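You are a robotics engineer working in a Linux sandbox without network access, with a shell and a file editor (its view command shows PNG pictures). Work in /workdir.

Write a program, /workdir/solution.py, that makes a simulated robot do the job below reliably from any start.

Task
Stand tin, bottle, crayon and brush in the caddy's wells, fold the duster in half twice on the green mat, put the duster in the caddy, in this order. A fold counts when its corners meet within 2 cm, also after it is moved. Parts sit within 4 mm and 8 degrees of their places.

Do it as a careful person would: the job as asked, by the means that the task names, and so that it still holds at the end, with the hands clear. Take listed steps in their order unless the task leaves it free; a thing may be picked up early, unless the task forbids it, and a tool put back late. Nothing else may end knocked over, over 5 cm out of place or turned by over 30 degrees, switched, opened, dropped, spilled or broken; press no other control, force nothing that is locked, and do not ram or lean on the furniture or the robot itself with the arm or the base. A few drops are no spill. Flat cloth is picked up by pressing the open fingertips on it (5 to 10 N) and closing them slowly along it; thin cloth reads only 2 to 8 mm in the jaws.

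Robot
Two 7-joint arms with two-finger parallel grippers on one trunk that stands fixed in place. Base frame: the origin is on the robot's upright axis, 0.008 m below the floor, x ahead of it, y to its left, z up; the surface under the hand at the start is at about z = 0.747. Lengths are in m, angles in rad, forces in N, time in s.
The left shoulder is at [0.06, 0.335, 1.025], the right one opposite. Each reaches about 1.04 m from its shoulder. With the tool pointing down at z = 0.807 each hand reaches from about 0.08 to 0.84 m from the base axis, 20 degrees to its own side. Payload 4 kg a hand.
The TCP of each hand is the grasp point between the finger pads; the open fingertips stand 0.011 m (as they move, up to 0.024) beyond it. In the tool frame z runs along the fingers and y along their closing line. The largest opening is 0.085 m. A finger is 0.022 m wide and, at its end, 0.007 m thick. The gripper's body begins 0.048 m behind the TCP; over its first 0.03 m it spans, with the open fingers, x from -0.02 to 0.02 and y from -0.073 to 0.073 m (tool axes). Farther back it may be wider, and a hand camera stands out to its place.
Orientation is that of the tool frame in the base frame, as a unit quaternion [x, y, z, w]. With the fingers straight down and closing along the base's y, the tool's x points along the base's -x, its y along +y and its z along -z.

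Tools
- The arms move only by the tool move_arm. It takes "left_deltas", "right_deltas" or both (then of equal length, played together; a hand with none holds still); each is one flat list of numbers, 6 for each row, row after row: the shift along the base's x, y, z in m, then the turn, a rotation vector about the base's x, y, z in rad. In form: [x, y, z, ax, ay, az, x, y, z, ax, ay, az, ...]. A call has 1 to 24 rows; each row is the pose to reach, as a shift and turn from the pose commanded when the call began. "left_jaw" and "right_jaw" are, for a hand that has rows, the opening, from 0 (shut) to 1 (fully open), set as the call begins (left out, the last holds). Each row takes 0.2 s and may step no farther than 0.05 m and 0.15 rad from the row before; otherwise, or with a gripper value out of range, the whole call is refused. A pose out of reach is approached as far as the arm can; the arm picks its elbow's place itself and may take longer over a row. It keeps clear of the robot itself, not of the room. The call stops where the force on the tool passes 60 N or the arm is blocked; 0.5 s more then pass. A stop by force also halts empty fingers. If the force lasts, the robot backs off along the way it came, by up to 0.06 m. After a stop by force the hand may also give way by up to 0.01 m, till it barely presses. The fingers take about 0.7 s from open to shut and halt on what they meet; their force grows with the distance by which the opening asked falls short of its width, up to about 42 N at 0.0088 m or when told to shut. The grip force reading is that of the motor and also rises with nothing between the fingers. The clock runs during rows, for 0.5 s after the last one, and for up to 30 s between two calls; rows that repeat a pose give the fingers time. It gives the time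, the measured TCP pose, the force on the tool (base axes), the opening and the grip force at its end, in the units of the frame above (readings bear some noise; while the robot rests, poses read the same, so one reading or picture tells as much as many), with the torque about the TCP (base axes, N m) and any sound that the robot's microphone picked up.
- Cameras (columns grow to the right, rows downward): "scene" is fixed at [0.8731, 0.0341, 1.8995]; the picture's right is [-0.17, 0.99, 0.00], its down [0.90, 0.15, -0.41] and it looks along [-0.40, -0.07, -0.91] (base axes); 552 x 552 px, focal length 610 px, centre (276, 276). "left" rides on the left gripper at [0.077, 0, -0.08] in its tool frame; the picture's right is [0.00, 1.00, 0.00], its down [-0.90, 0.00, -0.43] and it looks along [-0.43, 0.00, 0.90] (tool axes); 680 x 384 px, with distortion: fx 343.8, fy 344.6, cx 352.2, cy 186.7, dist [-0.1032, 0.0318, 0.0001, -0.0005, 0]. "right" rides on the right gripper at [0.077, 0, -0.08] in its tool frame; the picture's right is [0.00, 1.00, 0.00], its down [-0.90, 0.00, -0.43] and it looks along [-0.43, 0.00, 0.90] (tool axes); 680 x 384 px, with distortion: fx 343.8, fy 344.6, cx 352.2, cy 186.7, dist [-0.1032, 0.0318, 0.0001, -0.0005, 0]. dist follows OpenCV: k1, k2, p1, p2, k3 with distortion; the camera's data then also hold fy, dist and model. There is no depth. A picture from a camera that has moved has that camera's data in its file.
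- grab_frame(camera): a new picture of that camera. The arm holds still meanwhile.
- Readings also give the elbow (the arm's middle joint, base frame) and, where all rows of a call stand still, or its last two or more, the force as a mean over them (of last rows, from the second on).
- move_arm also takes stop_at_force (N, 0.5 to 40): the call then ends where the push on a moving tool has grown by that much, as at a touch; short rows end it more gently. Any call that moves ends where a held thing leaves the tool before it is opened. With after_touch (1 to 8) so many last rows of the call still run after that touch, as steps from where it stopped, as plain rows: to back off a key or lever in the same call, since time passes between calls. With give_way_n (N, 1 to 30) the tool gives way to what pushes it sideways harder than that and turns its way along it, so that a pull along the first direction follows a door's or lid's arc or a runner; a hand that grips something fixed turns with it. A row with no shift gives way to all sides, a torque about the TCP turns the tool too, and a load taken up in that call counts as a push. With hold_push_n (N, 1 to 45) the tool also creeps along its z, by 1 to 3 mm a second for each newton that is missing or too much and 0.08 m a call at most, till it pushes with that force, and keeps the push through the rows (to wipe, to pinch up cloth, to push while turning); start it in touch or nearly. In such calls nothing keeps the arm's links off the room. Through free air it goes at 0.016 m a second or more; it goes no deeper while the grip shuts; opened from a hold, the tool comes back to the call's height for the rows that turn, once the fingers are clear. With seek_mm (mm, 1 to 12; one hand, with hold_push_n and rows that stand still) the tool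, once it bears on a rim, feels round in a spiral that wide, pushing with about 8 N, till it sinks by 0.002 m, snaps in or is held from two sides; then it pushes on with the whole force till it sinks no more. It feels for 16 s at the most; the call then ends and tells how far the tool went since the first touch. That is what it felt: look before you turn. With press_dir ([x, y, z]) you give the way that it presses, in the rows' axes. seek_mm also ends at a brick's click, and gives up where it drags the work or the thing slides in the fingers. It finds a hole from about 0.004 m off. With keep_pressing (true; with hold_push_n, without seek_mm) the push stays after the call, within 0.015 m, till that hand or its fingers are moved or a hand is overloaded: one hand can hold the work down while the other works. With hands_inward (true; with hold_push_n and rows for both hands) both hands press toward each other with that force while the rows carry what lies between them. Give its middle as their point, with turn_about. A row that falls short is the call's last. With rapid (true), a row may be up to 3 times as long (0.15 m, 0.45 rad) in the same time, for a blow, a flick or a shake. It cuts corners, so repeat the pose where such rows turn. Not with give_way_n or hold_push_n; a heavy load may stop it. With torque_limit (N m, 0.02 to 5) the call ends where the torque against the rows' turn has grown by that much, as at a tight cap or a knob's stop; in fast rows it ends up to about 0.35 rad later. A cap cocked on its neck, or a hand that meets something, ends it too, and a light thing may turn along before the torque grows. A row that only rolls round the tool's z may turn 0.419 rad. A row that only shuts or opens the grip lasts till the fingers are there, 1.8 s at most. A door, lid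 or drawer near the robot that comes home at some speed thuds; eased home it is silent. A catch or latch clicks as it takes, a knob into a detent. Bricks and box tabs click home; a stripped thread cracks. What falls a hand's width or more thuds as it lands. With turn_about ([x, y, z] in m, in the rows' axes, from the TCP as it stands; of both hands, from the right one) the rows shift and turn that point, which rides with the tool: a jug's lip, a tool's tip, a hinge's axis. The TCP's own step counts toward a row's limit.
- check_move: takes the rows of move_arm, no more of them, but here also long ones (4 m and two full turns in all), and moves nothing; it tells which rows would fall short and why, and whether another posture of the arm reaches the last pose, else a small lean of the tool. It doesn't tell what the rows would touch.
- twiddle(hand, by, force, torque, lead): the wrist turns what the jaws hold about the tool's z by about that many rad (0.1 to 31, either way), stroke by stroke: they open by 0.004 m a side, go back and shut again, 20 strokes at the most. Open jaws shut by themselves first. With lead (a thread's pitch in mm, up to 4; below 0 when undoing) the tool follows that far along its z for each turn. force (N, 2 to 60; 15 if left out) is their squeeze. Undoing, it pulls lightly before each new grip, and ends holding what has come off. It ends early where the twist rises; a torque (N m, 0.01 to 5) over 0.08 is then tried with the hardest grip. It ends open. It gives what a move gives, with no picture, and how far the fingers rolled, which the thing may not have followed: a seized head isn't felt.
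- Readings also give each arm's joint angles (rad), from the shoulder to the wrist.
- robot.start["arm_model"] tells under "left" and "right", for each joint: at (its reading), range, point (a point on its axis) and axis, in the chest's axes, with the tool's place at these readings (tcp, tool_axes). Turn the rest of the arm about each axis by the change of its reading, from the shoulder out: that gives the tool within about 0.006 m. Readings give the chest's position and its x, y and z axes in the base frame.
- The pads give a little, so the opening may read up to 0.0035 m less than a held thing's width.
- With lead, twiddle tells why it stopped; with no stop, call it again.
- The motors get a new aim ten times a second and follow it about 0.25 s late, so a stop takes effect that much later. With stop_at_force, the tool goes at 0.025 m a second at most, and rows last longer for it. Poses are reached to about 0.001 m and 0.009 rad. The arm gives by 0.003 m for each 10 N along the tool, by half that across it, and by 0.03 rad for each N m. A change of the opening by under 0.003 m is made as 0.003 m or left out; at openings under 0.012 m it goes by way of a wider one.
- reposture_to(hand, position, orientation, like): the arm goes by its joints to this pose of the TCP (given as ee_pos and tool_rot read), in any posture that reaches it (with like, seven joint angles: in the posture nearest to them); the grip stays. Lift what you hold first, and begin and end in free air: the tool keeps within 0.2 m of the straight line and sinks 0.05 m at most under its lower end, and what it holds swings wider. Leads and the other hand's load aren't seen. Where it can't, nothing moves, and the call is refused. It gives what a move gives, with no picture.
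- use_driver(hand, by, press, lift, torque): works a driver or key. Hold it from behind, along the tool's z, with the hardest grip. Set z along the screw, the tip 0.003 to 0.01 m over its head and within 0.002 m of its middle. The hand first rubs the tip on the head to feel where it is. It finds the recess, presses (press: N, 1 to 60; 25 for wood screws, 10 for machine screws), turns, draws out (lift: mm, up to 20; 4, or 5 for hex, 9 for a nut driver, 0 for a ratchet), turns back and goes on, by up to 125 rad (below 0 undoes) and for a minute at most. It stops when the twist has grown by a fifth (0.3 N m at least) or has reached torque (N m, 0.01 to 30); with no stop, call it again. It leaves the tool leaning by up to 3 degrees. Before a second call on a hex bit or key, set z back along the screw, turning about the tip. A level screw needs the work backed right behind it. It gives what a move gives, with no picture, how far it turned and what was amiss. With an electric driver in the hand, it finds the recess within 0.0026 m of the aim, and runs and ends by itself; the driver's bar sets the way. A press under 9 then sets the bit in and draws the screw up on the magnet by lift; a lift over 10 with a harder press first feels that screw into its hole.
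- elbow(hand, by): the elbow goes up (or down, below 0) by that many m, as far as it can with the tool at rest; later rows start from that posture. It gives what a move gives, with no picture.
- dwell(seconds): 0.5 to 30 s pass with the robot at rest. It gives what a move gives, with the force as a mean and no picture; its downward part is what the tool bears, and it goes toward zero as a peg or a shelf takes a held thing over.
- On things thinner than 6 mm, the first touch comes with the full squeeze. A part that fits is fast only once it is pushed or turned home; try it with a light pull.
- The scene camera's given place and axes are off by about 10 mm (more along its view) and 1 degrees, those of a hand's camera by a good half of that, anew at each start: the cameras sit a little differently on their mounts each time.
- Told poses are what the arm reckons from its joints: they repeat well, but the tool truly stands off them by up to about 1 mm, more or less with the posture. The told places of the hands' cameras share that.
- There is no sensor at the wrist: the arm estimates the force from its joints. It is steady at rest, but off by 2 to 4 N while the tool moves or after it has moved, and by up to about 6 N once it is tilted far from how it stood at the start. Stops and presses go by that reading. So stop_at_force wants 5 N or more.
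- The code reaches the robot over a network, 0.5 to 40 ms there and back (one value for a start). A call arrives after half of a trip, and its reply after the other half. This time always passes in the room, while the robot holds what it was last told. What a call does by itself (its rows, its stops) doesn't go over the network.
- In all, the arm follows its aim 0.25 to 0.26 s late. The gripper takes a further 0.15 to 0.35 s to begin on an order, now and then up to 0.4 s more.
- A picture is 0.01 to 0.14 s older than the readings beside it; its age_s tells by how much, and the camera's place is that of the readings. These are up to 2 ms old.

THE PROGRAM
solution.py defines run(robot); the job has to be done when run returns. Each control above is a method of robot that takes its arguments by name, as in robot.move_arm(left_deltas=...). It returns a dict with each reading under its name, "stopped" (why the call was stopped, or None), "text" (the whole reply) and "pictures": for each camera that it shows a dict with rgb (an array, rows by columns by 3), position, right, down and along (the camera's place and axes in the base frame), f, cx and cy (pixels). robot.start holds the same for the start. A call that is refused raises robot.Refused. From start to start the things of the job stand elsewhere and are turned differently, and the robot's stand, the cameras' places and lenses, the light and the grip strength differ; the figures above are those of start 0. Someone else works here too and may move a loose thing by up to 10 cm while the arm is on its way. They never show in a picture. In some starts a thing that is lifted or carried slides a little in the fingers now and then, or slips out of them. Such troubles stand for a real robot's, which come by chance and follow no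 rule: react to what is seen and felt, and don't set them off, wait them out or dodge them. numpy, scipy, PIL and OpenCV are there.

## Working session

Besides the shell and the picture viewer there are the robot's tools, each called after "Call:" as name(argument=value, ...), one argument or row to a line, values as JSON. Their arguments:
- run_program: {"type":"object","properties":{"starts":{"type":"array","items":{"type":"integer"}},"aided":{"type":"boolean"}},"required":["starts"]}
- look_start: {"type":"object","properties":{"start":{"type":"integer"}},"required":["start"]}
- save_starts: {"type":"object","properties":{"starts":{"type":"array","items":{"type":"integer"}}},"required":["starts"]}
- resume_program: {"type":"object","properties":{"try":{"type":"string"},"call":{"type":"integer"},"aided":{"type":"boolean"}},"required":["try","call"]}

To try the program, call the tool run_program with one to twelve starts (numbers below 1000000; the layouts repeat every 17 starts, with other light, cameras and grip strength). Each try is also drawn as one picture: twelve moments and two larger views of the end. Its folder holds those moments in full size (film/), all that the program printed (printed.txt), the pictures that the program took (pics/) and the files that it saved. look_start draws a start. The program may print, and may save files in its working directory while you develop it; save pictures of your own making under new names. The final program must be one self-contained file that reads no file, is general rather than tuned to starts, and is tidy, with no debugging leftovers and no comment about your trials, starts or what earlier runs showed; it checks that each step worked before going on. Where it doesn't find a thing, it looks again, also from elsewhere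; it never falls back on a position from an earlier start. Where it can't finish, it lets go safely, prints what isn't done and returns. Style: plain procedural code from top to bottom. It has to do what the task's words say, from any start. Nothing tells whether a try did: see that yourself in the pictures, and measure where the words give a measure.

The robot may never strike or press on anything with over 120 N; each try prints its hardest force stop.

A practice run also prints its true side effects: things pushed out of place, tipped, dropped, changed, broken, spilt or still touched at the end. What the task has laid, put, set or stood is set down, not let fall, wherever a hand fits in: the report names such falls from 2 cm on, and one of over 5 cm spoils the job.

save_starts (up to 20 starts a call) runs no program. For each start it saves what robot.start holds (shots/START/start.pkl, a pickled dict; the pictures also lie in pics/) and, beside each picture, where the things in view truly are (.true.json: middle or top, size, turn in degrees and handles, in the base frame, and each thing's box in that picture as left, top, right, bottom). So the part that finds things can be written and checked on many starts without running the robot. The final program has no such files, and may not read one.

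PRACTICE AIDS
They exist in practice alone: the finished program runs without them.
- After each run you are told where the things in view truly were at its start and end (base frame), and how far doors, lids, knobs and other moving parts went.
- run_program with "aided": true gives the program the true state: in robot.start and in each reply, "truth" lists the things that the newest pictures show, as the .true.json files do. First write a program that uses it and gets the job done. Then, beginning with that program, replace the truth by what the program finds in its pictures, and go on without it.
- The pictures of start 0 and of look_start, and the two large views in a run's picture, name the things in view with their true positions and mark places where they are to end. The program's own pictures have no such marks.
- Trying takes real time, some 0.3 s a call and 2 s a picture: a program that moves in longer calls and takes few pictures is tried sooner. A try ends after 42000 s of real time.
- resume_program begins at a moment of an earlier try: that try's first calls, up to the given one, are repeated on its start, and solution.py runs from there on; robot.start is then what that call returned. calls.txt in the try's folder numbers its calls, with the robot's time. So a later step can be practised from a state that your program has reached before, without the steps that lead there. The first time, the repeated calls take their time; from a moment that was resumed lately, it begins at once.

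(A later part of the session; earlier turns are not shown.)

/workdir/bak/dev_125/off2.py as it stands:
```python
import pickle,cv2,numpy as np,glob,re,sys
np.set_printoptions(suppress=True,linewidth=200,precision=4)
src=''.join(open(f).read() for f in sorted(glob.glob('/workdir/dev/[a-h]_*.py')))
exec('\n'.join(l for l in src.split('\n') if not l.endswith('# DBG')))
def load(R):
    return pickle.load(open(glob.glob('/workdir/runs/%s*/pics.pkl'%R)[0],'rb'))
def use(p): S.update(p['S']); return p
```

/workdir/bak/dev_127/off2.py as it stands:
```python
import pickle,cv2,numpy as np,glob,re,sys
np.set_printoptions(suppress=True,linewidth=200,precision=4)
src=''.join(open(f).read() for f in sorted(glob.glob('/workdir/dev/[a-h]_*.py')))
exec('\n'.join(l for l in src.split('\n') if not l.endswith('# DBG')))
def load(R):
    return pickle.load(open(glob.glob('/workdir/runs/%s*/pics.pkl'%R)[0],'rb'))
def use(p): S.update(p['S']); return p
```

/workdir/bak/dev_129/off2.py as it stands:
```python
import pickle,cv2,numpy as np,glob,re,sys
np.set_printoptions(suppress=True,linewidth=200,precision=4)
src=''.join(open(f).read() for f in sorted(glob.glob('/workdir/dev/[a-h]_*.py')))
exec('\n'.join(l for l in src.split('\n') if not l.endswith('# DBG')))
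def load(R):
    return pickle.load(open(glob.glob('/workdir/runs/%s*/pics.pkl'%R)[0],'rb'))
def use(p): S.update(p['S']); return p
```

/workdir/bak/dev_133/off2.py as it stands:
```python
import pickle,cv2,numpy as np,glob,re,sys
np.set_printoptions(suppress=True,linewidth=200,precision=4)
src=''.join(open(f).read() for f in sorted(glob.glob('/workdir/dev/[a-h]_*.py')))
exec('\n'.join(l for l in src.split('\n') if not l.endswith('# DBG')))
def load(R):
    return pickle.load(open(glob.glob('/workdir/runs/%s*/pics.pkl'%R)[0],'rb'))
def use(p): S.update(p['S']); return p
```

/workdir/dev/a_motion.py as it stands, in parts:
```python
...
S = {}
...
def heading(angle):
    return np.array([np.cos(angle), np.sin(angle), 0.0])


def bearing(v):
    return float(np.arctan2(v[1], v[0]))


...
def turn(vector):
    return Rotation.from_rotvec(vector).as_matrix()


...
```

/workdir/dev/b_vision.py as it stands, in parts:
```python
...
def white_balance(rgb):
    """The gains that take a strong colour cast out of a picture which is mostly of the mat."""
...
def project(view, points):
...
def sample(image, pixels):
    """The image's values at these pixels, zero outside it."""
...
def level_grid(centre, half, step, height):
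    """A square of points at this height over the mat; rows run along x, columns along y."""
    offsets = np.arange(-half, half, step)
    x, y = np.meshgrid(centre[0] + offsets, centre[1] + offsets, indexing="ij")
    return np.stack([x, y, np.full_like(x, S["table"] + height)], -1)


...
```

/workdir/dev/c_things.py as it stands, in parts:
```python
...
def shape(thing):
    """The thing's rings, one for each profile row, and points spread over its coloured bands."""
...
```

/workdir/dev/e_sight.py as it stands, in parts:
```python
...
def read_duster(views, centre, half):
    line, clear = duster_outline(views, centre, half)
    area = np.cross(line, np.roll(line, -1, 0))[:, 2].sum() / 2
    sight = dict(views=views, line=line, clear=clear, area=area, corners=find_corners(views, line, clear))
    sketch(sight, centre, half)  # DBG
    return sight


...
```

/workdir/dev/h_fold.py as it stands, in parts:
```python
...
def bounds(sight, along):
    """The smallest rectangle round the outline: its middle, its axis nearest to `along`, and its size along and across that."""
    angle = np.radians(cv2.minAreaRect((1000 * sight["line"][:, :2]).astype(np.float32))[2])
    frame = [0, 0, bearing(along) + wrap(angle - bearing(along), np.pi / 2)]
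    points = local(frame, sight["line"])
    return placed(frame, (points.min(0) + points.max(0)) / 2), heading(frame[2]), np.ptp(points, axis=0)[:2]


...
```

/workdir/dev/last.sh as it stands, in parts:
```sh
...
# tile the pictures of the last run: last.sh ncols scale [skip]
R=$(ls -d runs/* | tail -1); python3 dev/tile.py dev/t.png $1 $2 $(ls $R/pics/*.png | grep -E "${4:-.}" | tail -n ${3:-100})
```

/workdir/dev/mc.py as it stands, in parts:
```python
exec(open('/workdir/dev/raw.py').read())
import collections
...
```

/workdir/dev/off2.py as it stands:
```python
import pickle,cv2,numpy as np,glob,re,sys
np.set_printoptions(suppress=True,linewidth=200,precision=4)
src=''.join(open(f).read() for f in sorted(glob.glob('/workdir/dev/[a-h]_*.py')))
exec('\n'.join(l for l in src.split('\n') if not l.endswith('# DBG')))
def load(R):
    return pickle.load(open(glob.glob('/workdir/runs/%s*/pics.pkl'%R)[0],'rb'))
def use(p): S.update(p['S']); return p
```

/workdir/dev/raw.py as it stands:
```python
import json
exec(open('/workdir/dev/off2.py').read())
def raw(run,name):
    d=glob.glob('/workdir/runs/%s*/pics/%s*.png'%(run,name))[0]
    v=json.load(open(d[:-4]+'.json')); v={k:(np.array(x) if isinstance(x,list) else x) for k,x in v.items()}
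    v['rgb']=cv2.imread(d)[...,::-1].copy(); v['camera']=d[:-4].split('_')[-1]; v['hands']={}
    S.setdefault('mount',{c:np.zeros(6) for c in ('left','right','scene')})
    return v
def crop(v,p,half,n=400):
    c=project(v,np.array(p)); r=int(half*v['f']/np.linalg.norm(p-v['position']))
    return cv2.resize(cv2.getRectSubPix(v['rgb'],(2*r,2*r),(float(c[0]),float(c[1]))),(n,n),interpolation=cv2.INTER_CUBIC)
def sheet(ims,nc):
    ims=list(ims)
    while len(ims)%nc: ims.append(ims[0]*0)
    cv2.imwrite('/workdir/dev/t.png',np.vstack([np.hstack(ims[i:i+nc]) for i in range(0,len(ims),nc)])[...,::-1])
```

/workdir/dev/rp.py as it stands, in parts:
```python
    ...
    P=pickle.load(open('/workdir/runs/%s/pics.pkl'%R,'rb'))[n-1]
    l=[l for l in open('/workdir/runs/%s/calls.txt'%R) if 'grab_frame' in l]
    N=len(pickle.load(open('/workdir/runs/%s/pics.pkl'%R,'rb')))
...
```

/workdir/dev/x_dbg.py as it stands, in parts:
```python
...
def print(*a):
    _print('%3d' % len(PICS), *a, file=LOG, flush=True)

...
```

View /workdir/dev/t.png

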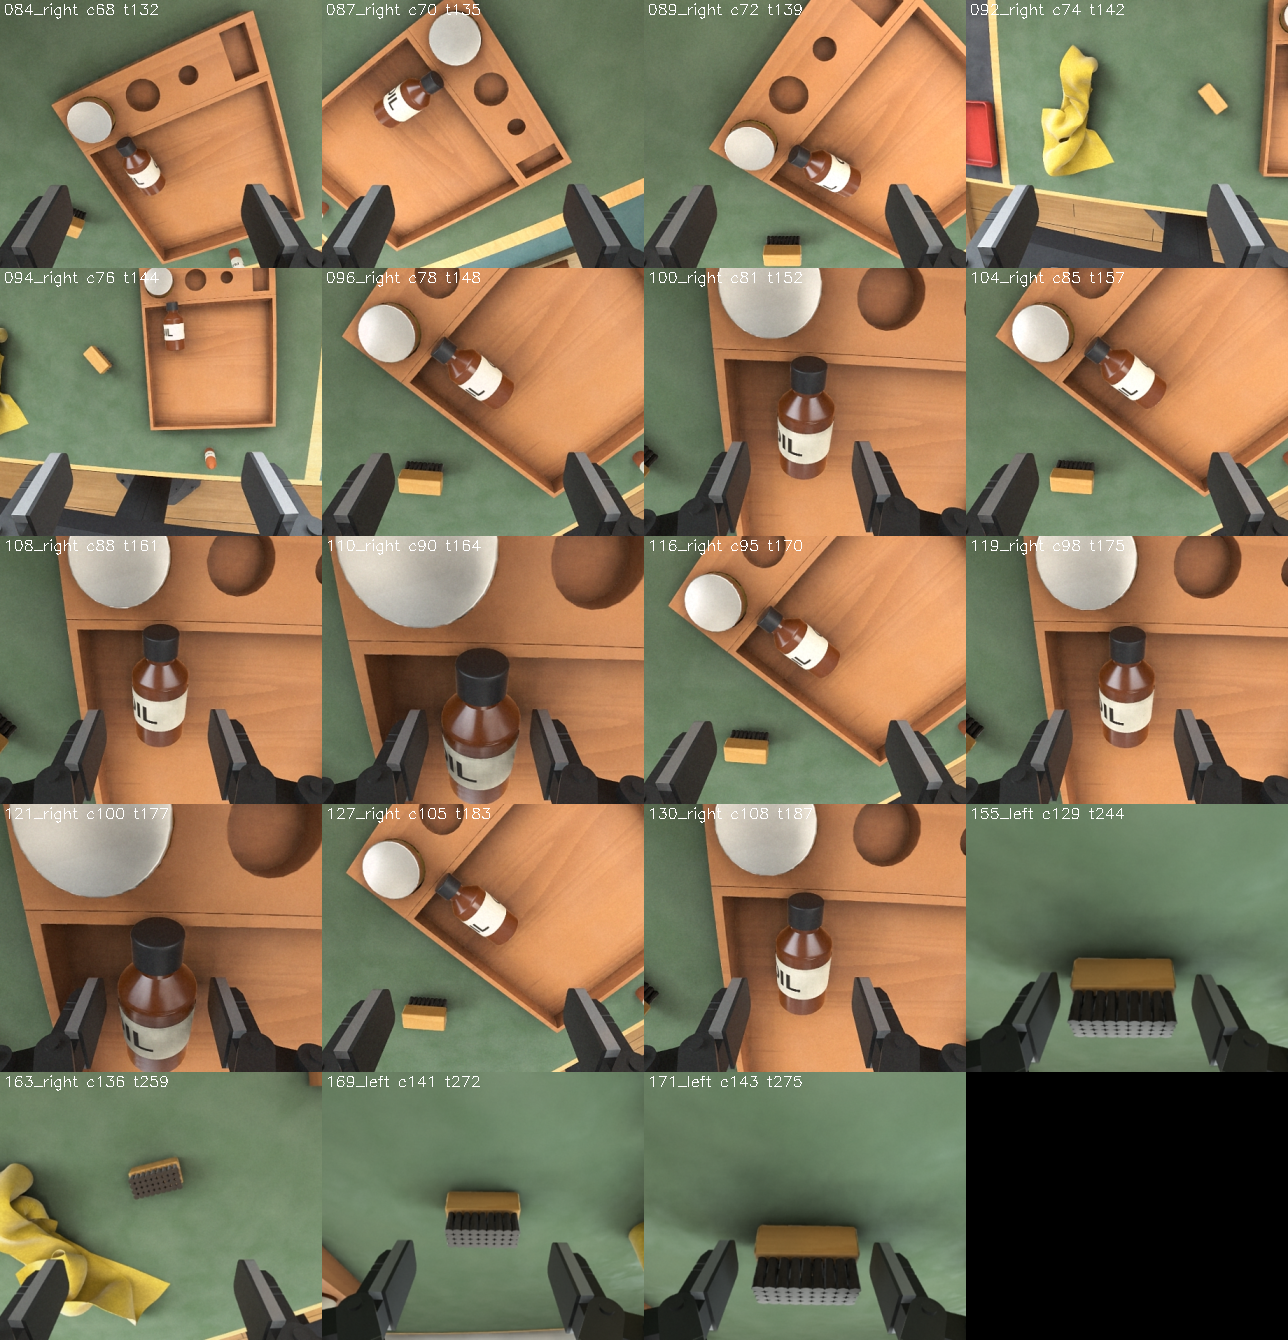

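```bash
cd /workdir; cat > dev/sh.py <<'E'
import sys,glob,cv2,numpy as np,os
def listing(run):
    d=glob.glob('/workdir/runs/%s*'%run)[0]
    fs=sorted(glob.glob(d+'/pics/*.png'),key=lambda f:int(os.path.basename(f).split('_')[0])); fs=[f for f in fs if not os.path.basename(f).startswith('000')]
    ts=[(int(l.split()[0]),float(l.split()[1])) for l in open(d+'/calls.txt') if 'grab' in l]
    return list(zip(ts,fs))
if __name__=='__main__':
    sc=float(sys.argv[1]); nc=int(sys.argv[2]); ims=[]
    for a in sys.argv[3:]:
        run,ns=a.split(':'); t0,t1=map(float,ns.split('-'))
        for (c,t),f in listing(run):
            if t0<=t<=t1:
                im=cv2.imread(f)
                if im.shape[1]==680: im=im[:,120:580]
                im=cv2.resize(im,(int(460*sc),int(384*sc)),interpolation=cv2.INTER_AREA); cv2.putText(im,'%s c%d t%.0f'%(f.split('/')[-1][:-4],c,t),(3,14),0,.5,(255,255,255)); ims.append(im)
    while len(ims)%nc: ims.append(ims[0]*0)
    cv2.imwrite('/workdir/dev/t.png',np.vstack([np.hstack(ims[i:i+nc]) for i in range(0,len(ims),nc)])); print(len(ims))
E
python3 dev/sh.py 0.7 4 137_start248:131-190 137_start252:243-276
```

```text
20
```

View /workdir/dev/t.png

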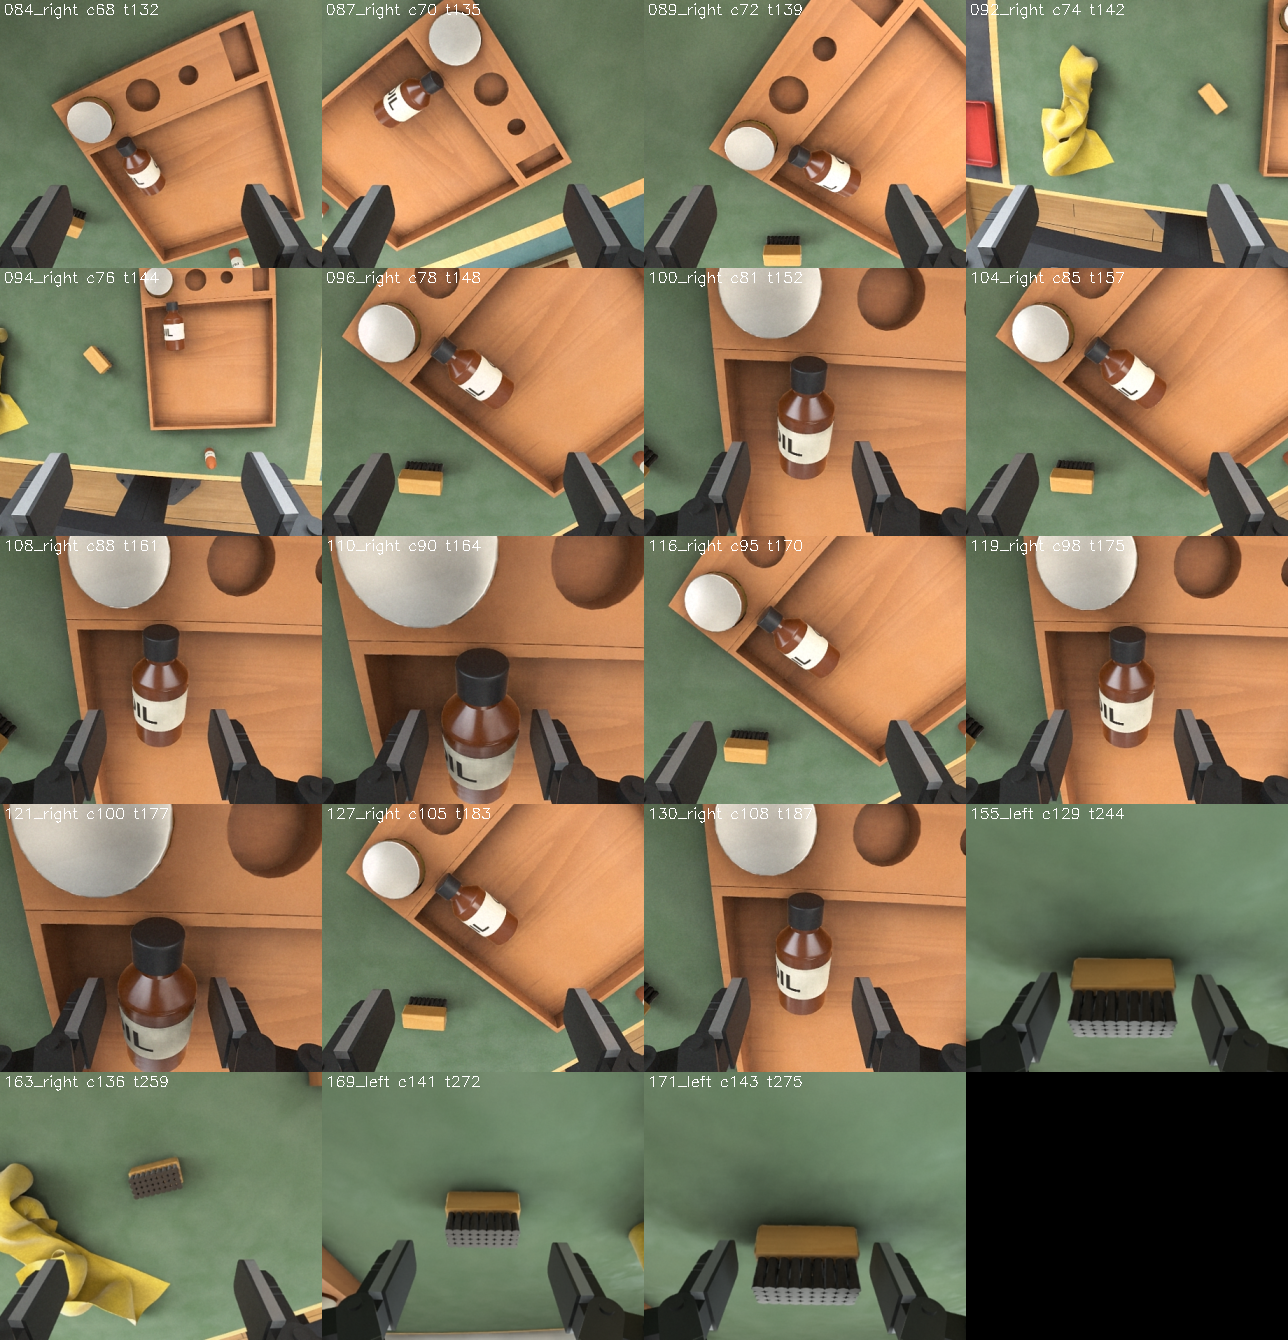

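```bash
cd /workdir; cat > dev/ov.py <<'E'
import sys; sys.path.insert(0,'/workdir/dev')
from sh import listing
exec(open('/workdir/dev/raw.py').read())
def rawf(f):
    v=json.load(open(f[:-4]+'.json')); v={k:(np.array(x) if isinstance(x,list) else x) for k,x in v.items()}
    v['rgb']=cv2.imread(f)[...,::-1].copy(); v['camera']=f[:-4].split('_')[-1]; v['hands']={}
    S.setdefault('mount',{c:np.zeros(6) for c in ('left','right','scene')}); return v
def pairs(run):
    L=listing(run)
    return [(a[0],a[1],b[1]) for a,b in zip(L,L[1:]) if b[0][0]==a[0][0]+1 and 'left' in a[1] and 'right' in b[1] and a[0][1]>100]
if __name__=='__main__':
    n=int(sys.argv[1]); nc=int(sys.argv[2]); ims=[]
    for a in sys.argv[3:]:
        run,ns=a.split(':'); t0,t1=map(float,ns.split('-'))
        for (c,t),fl,fr in pairs(run):
            if t0<=t<=t1:
                l,r=rawf(fl),rawf(fr); S['table']=l['position'][2]-0.43; ctr=(l['position']+r['position'])/2
                g=level_grid(ctr,0.27,0.54/n/2,0.001)[:2*n,:2*n][::-1,::-1]
                im=cv2.resize(sample(l['rgb'],project(l,g)).astype(np.uint8),(n,n),interpolation=cv2.INTER_AREA); cv2.putText(im,'%.0f'%t,(2,11),0,.4,(255,255,255)); ims.append(im)
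    sheet(ims,nc); print(len(ims))
E
python3 dev/ov.py 130 11 137_start249:0-9000
```

```text
85
```

View /workdir/dev/t.png

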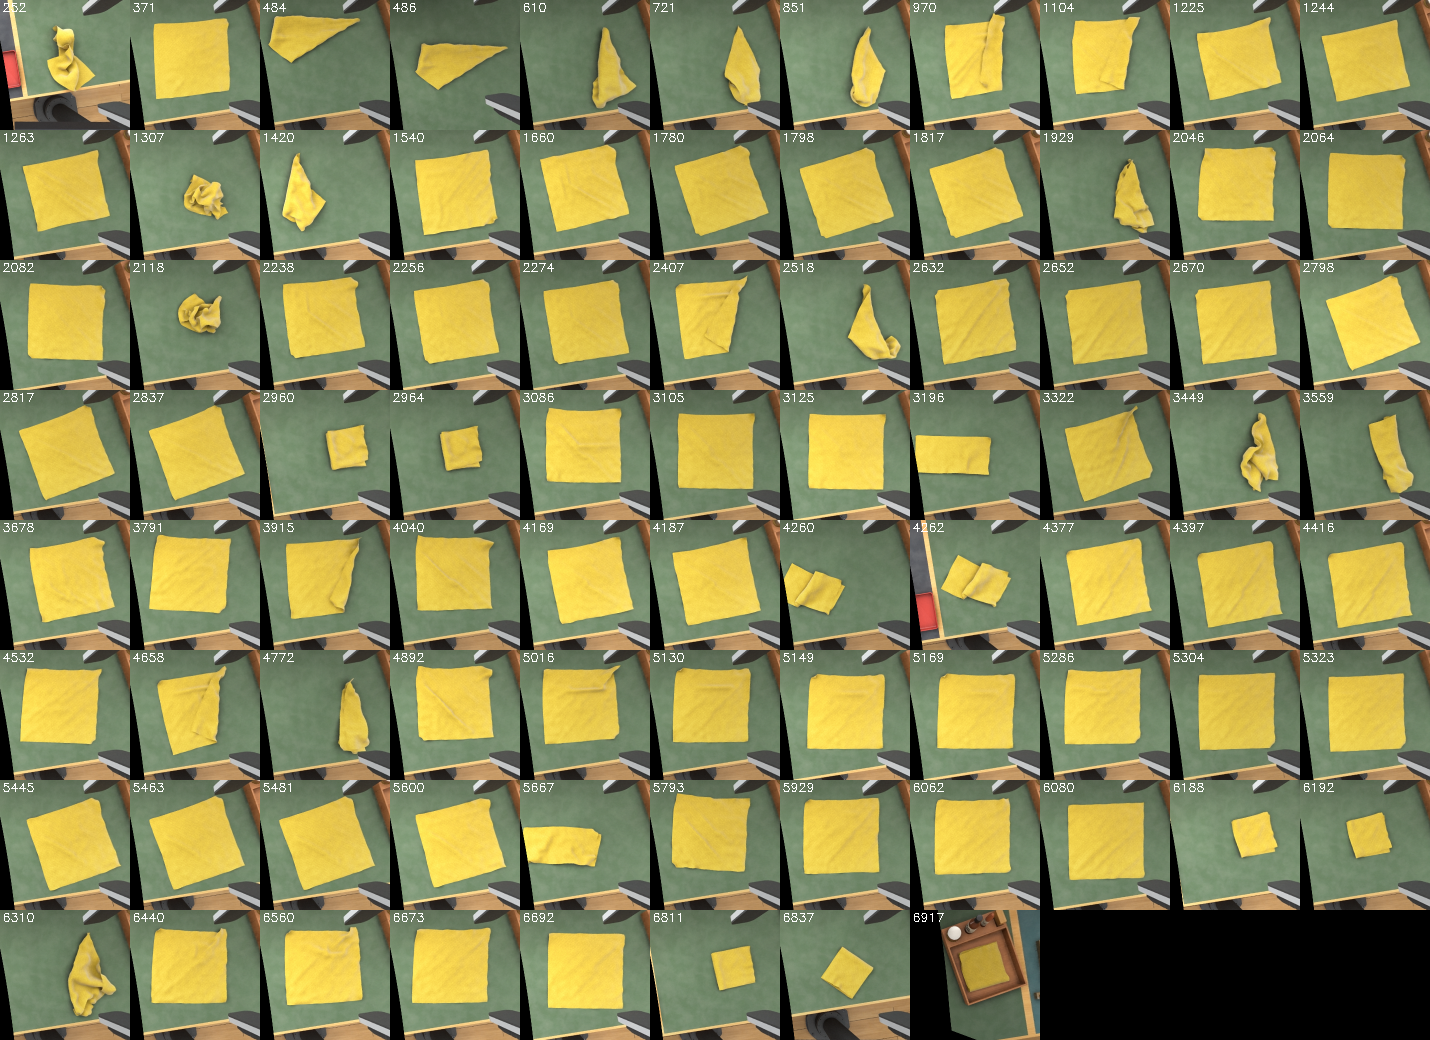

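```bash
cd /workdir; python3 dev/ov.py 120 12 137_start247:0-9000 137_start255:0-9000 137_start257:0-9000 137_start246:0-9000 137_start256:0-9000
```

```text
112
```

View /workdir/dev/t.png

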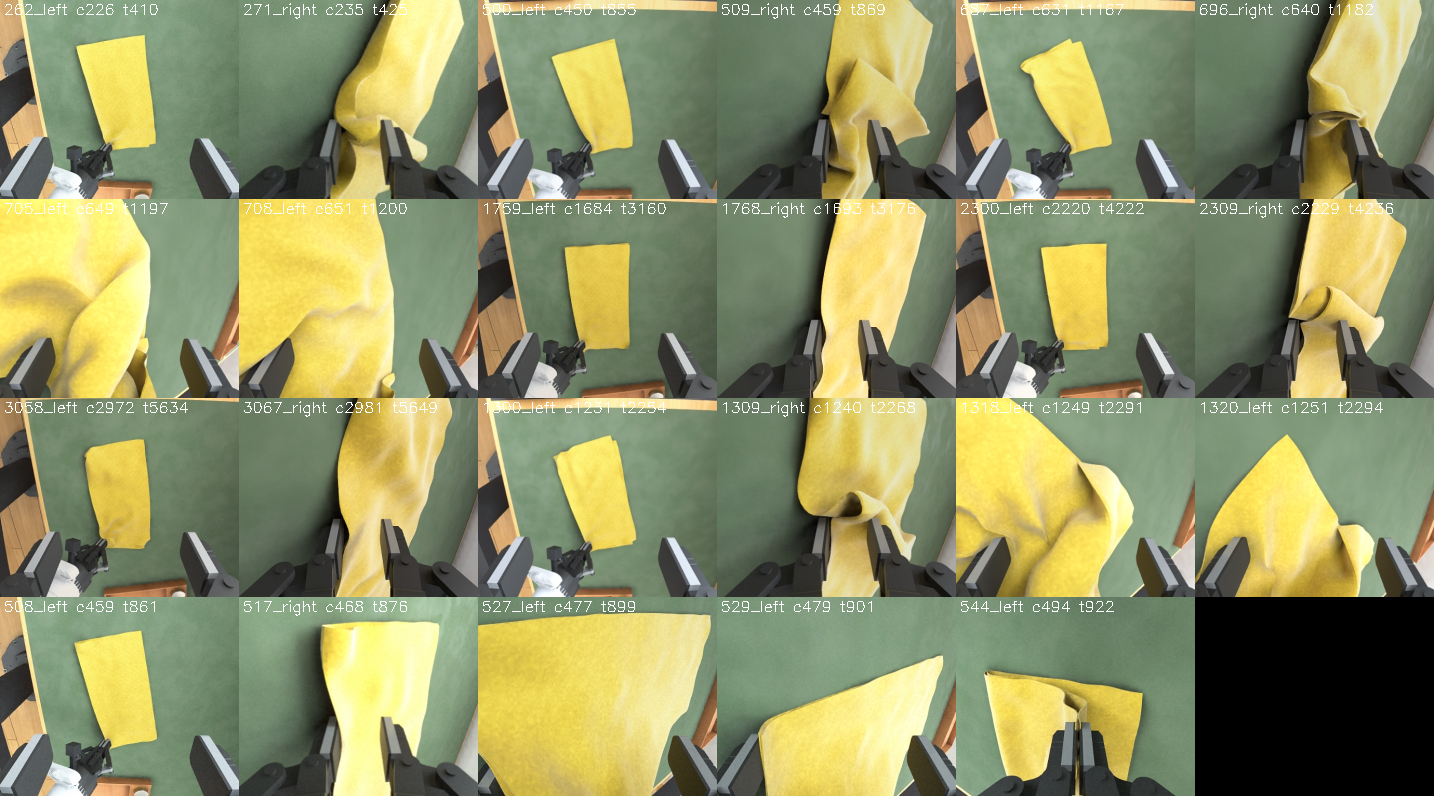

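```bash
cd /workdir; python3 dev/sh.py 0.52 6 137_start246:380-440 137_start255:820-885 137_start255:1135-1222 137_start249:3130-3192 137_start249:4190-4255 137_start249:5605-5662 137_start255:2225-2315 137_start246:830-935
```

```text
24
```

View /workdir/dev/t.png

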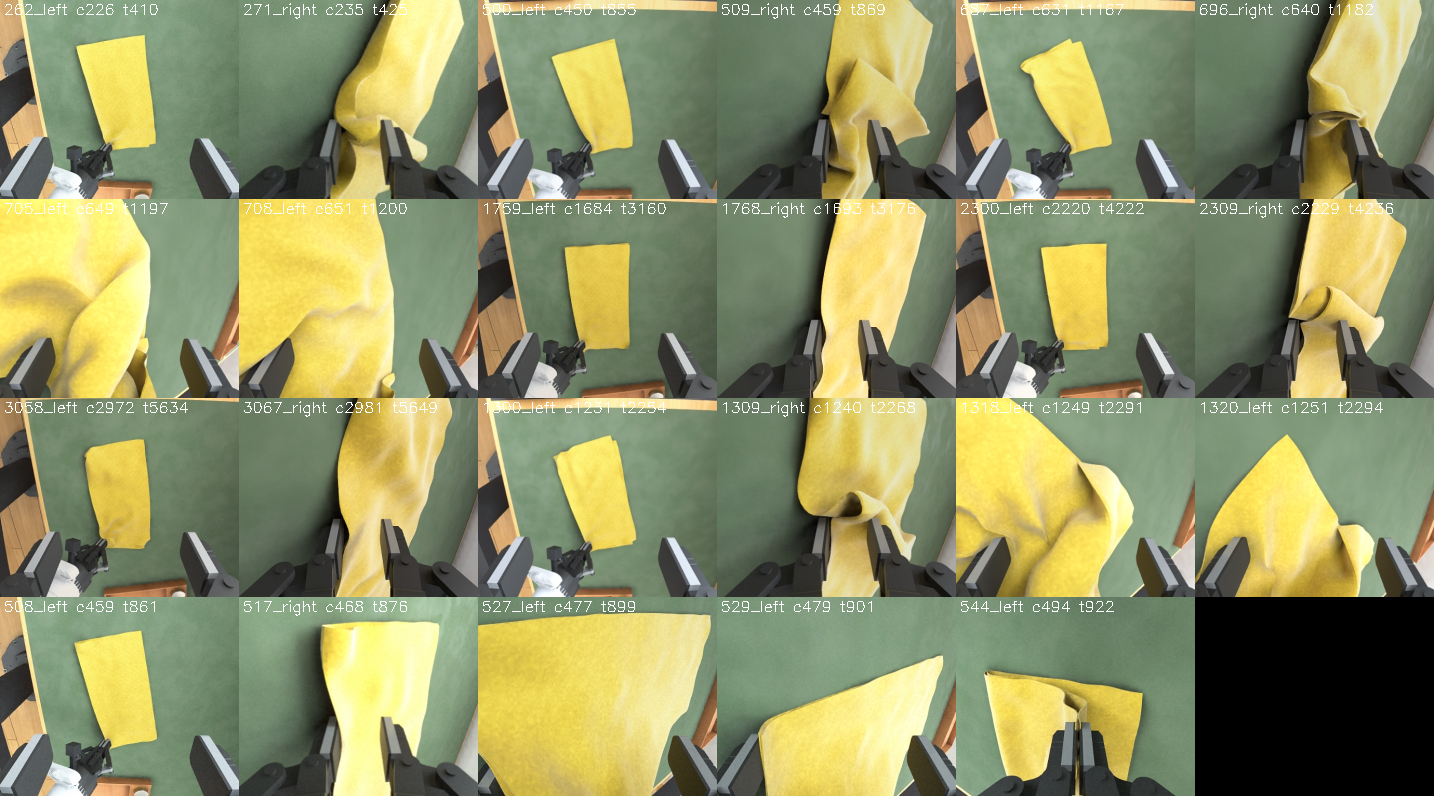

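```bash
cd /workdir; cat > /tmp/a.py <<'E'
import sys; sys.path.insert(0,'/workdir/dev')
from sh import *
ims=[]
for run,c in (('137_start246',226),('137_start255',450),('137_start249',1684),('137_start249',2220),('137_start246',459)):
    L=listing(run); i=[k for k,x in enumerate(L) if x[0][0]==c][0]
    a=cv2.imread(L[i][1])[225:335,275:385]; b=cv2.imread(L[i+1][1])[150:384,235:469]
    ims.append(np.vstack([cv2.resize(x,(280,280),interpolation=cv2.INTER_CUBIC) for x in (a,b)]))
cv2.imwrite('/workdir/dev/t.png',np.hstack(ims))
E
python3 /tmp/a.py; grep -nE "^(SCOOP|PINCH|PRESS|JAW|SIDE|ONE_LAYER|TWO_LAYERS|FOUR_LAYERS|HANG|LEVEL|STOOP|SENSE)" dev/a_motion.py; grep -A9 "^def tip_reach" dev/a_motion.py; sed -n '/^def move(/,/^def /p' dev/a_motion.py | grep -v DBG; grep -A6 -E "^def (set_jaw|go|shift|park)\(" dev/a_motion.py | grep -v DBG; cat dev/mk.sh
```

```text
13:SENSE = {"left": -1.0, "right": 1.0}
15:JAW = 0.085
30:SIDE = 0.314
31:ONE_LAYER, TWO_LAYERS, FOUR_LAYERS = 0.0005, 0.0012, 0.0025  # the least that the shut jaws read on it
32:PINCH = 0.034  # the opening from which a ridge is pinched up
34:SCOOP, STOOP, LEVEL = 0.75, 0.9, 1.55  # the tool's lean to get under a hem, to hang one, and to reach across
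35:HANG, HANGING_YAWS = 0.66, (-1.75, -1.12, -0.5, 0.12, 0.75)  # how high it is hung, and how it is turned to be seen
36:PRESS = dict(hold_push_n=7, press_dir=[0, 0, -1])
def tip_reach(width):
    """How far the fingertips stand beyond the TCP at this opening."""
    return np.sqrt(0.0575 ** 2 - (width / 2 - 0.0055) ** 2) - 0.033


def holding_at(point, axes):
    """The tool pose that has the shut fingertips at this point."""
    return point - tip_reach(0) * axes[:, 2], axes


def move(speed=0.2, jaws=None, wait=0, **named):
    """Take each named hand through its list of (position, axes); other names go to move_arm as they are.

    Tells whether the hands got there."""
    paths = {hand: named.pop(hand) for hand in HANDS if hand in named}
    begin = {hand: tool_pose(hand) for hand in paths}
    keys = {hand: waymarks(hand, path) for hand, path in paths.items()}
    rows = {hand: [] for hand in paths}
    for leg in range(len(next(iter(paths.values())))):
        steps = {hand: keys[hand][leg + 1] - keys[hand][leg] for hand in paths}
        count = max(max(np.linalg.norm(d[:3]) / (0.2 * speed), (abs(d[3]) + np.linalg.norm(d[4:])) / 0.14) for d in steps.values())
        count = max(1, int(np.ceil(count)))
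        for hand in paths:
            rows[hand] += [keys[hand][leg] + steps[hand] * i / count for i in range(1, count + 1)]
    for hand in paths:
        rows[hand] += [keys[hand][-1]] * wait
        rows[hand] = [pose_at(mark) for mark in rows[hand]]
    for first in range(0, len(rows[hand]), 24):
        call = dict(named)
        for hand in paths:
            part = rows[hand][first:first + 24]
            call[hand + "_deltas"] = [float(v) for place, axes in part for v in
                                      np.r_[place - begin[hand][0], Rotation.from_matrix(axes @ begin[hand][1].T).as_rotvec()]]
            begin[hand] = part[-1]
            if jaws and hand in jaws:
                call[hand + "_jaw"] = float(np.clip(jaws[hand] / JAW, 0, 1))
        S["now"] = S["robot"].move_arm(**call)
        pressing = "hold_push_n" in named
        if S["now"]["stopped"] or not (pressing or all(is_at(hand, *begin[hand]) for hand in paths)):
            return False
    return True


def go(hand, place, axes, width=None, **options):
def go(hand, place, axes, width=None, **options):
    return move(jaws=None if width is None else {hand: width}, **{hand: [(place, axes)]}, **options)


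def shift(hand, by, **options):
    place, axes = tool_pose(hand)
    return go(hand, place + by, axes, **options)


def set_jaw(hand, width, wait=4, **options):
    return shift(hand, 0.0, width=width, wait=wait, **options)


def arm_angles(hand, place, axes):
    """The elbow's bend and the wrist's roll, bend and twist at this tool pose, with the elbow up."""
    to_wrist = place - WRIST_BACK * axes[:, 2] - SHOULDER[hand]
--
def park(hand):
    """Put a hand out of the other's way."""
    place, axes = at_height([0.30, -0.56 * SENSE[hand]], 0.32), tool_axes(0.0)
    if not is_at(hand, place, axes):
        travel(hand, place, axes, JAW)


#!/bin/bash
cd /workdir; rm -rf dev/count; mkdir dev/count; cat dev/[a-h]_*.py dev/x_dbg.py ${1:-dev/z_run.py} > solution.py; python3 -m py_compile solution.py; python3 dev/chk.py; date
```

View /workdir/dev/t.png

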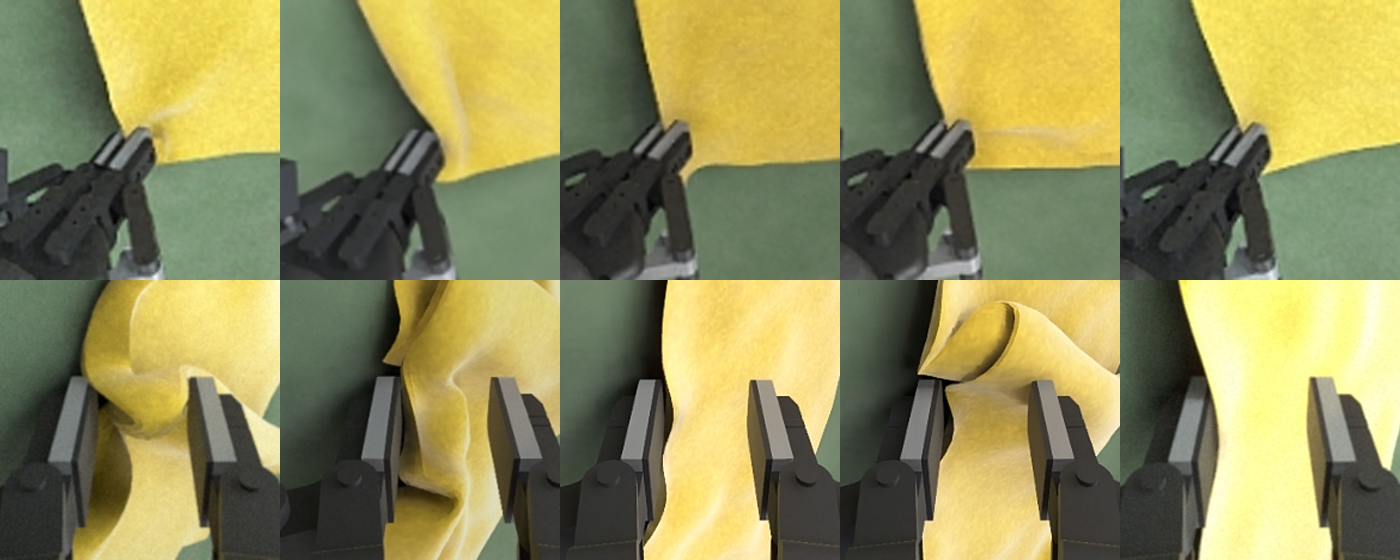

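```bash
cd /workdir; cat > /tmp/a.py <<'E'
__name__='x'
exec(open('/workdir/dev/ov.py').read())
S['mat']=np.array([0.55,0,0.2]); S['caddy']=np.array([0.5,-0.9,0]); S['poses']={}
on_mat=lambda g,m=0: np.ones(g.shape[:-1],bool)
cols=[]
for run,ts in (('137_start247',(585,959,1217,2450)),('137_start249',(2960,6188)),('137_start255',(2066,2678))):
    L=listing(run)
    for (c,t),fl,fr in pairs(run):
        if min(abs(t-x) for x in ts)<1.5:
            vs=[rawf(fl),rawf(fr)]; S['table']=vs[0]['position'][2]-0.43; ctr=(vs[0]['position']+vs[1]['position'])/2
            for v in vs: v['rgb']=np.minimum(v['rgb']*white_balance(v['rgb'])+.5,255).astype(np.uint8)
            s=read_duster(vs[:1],ctr,0.3); m,a,size=bounds(s,heading(0)); print(run,t,size.round(3),round(s['area']/size.prod(),3))
            g=level_grid(m,0.115,0.23/180,0.001)[:180,:180][::-1,::-1]
            i=[k for k,x in enumerate(L) if x[0][0]==c][0]
            col=[sample(vs[1]['rgb'],project(vs[1],g)).astype(np.uint8)]
            col+=[cv2.resize(cv2.imread(L[i-k][1])[:,160:544,::-1],(180,180),interpolation=cv2.INTER_AREA) for k in (1,2,4,5)]
            cols.append(np.vstack(col))
cv2.imwrite('/workdir/dev/t.png',np.hstack(cols)[...,::-1])
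E
python3 /tmp/a.py
```

```text
137_start247 585.4 [0.169 0.168] 0.93
137_start247 959.1 [0.17  0.169] 0.922
137_start247 1217.0 [0.168 0.17 ] 0.936
137_start247 2449.8 [0.169 0.166] 0.944
137_start249 2959.5 [0.173 0.165] 0.916
137_start249 6187.6 [0.171 0.167] 0.921
137_start255 2066.3 [0.169 0.173] 0.918
137_start255 2677.5 [0.17  0.177] 0.902
```

View /workdir/dev/t.png

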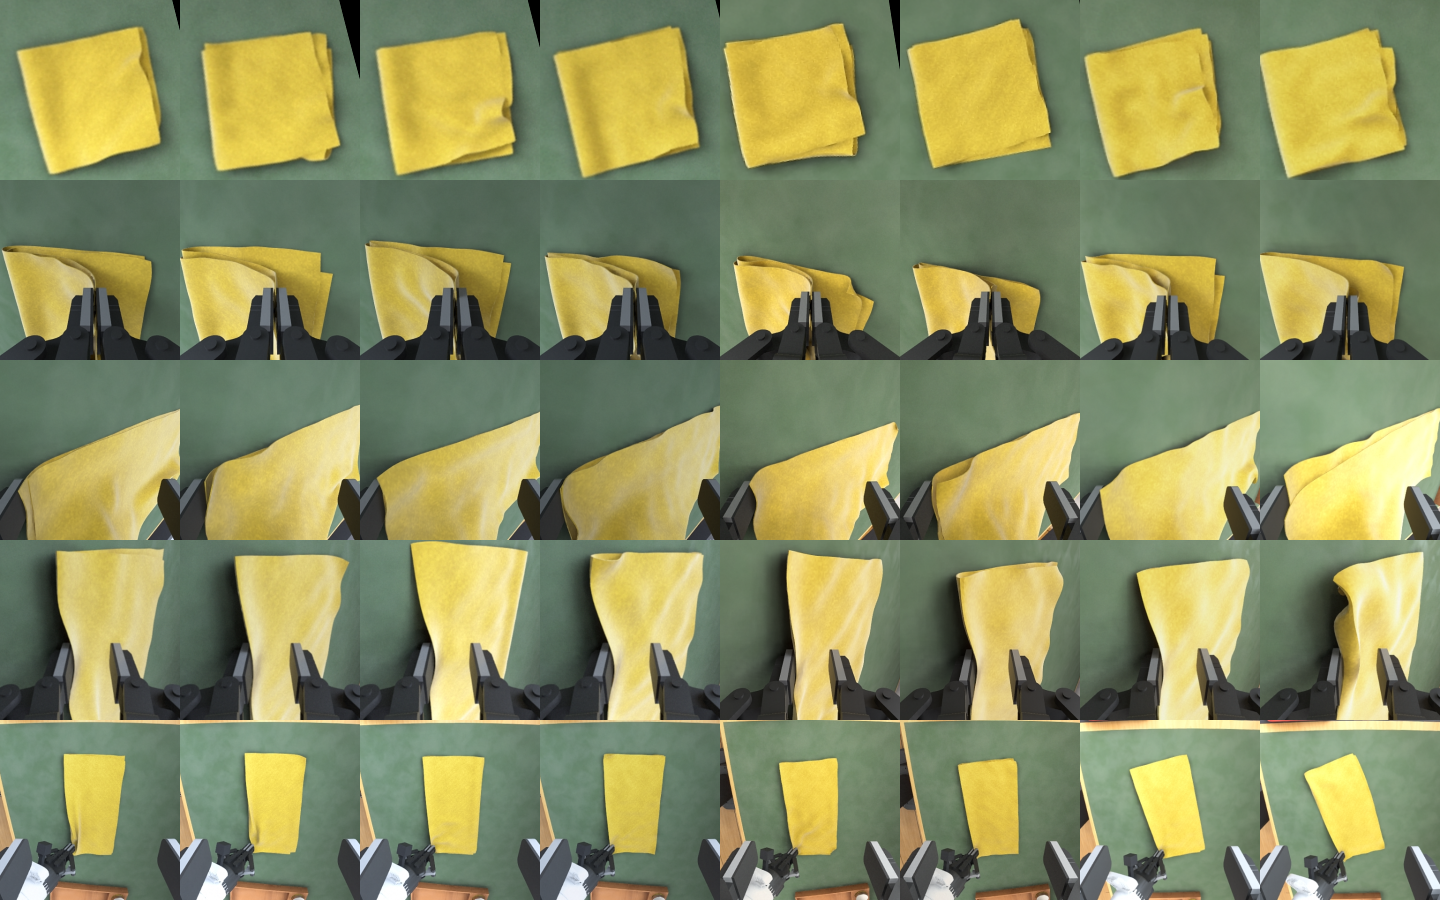

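```bash
cd /workdir; cat > /tmp/a.py <<'E'
__name__='x'
exec(open('/workdir/dev/ov.py').read())
S['mat']=np.array([0.55,0,0.2]); S['caddy']=np.array([0.5,-0.9,0]); S['poses']={}
on_mat=lambda g,m=0: np.ones(g.shape[:-1],bool)
ims=[]
for d in sorted(glob.glob('/workdir/runs/13[47]_start*')):
    run=d.split('/')[-1]; L=listing(run)
    for (c,t),fl,fr in pairs(run):
        i=[k for k,x in enumerate(L) if x[0][0]==c][0]
        if ''.join(L[k][1].split('_')[-1][0] for k in range(i-5,i))=='lrlll':
            vs=[rawf(fl),rawf(fr)]; S['table']=vs[0]['position'][2]-0.43; ctr=(vs[0]['position']+vs[1]['position'])/2
            for v in vs: v['rgb']=np.minimum(v['rgb']*white_balance(v['rgb'])+.5,255).astype(np.uint8)
            s=read_duster(vs[:1],ctr,0.3); m,a,size=bounds(s,heading(0))
            g=m+(level_grid(m,0.1,0.2/175,0.001)[:175,:175][::-1,::-1]-m)@turn([0,0,bearing(a)]).T
            im=np.ascontiguousarray(sample(vs[1]['rgb'],project(vs[1],g)).astype(np.uint8)); cv2.putText(im,'%s %.0f'%(run[-3:],t),(30,90),0,.45,(0,0,0)); ims.append(im)
sheet(ims,8)
E
python3 /tmp/a.py
```

```text
(no output)
```

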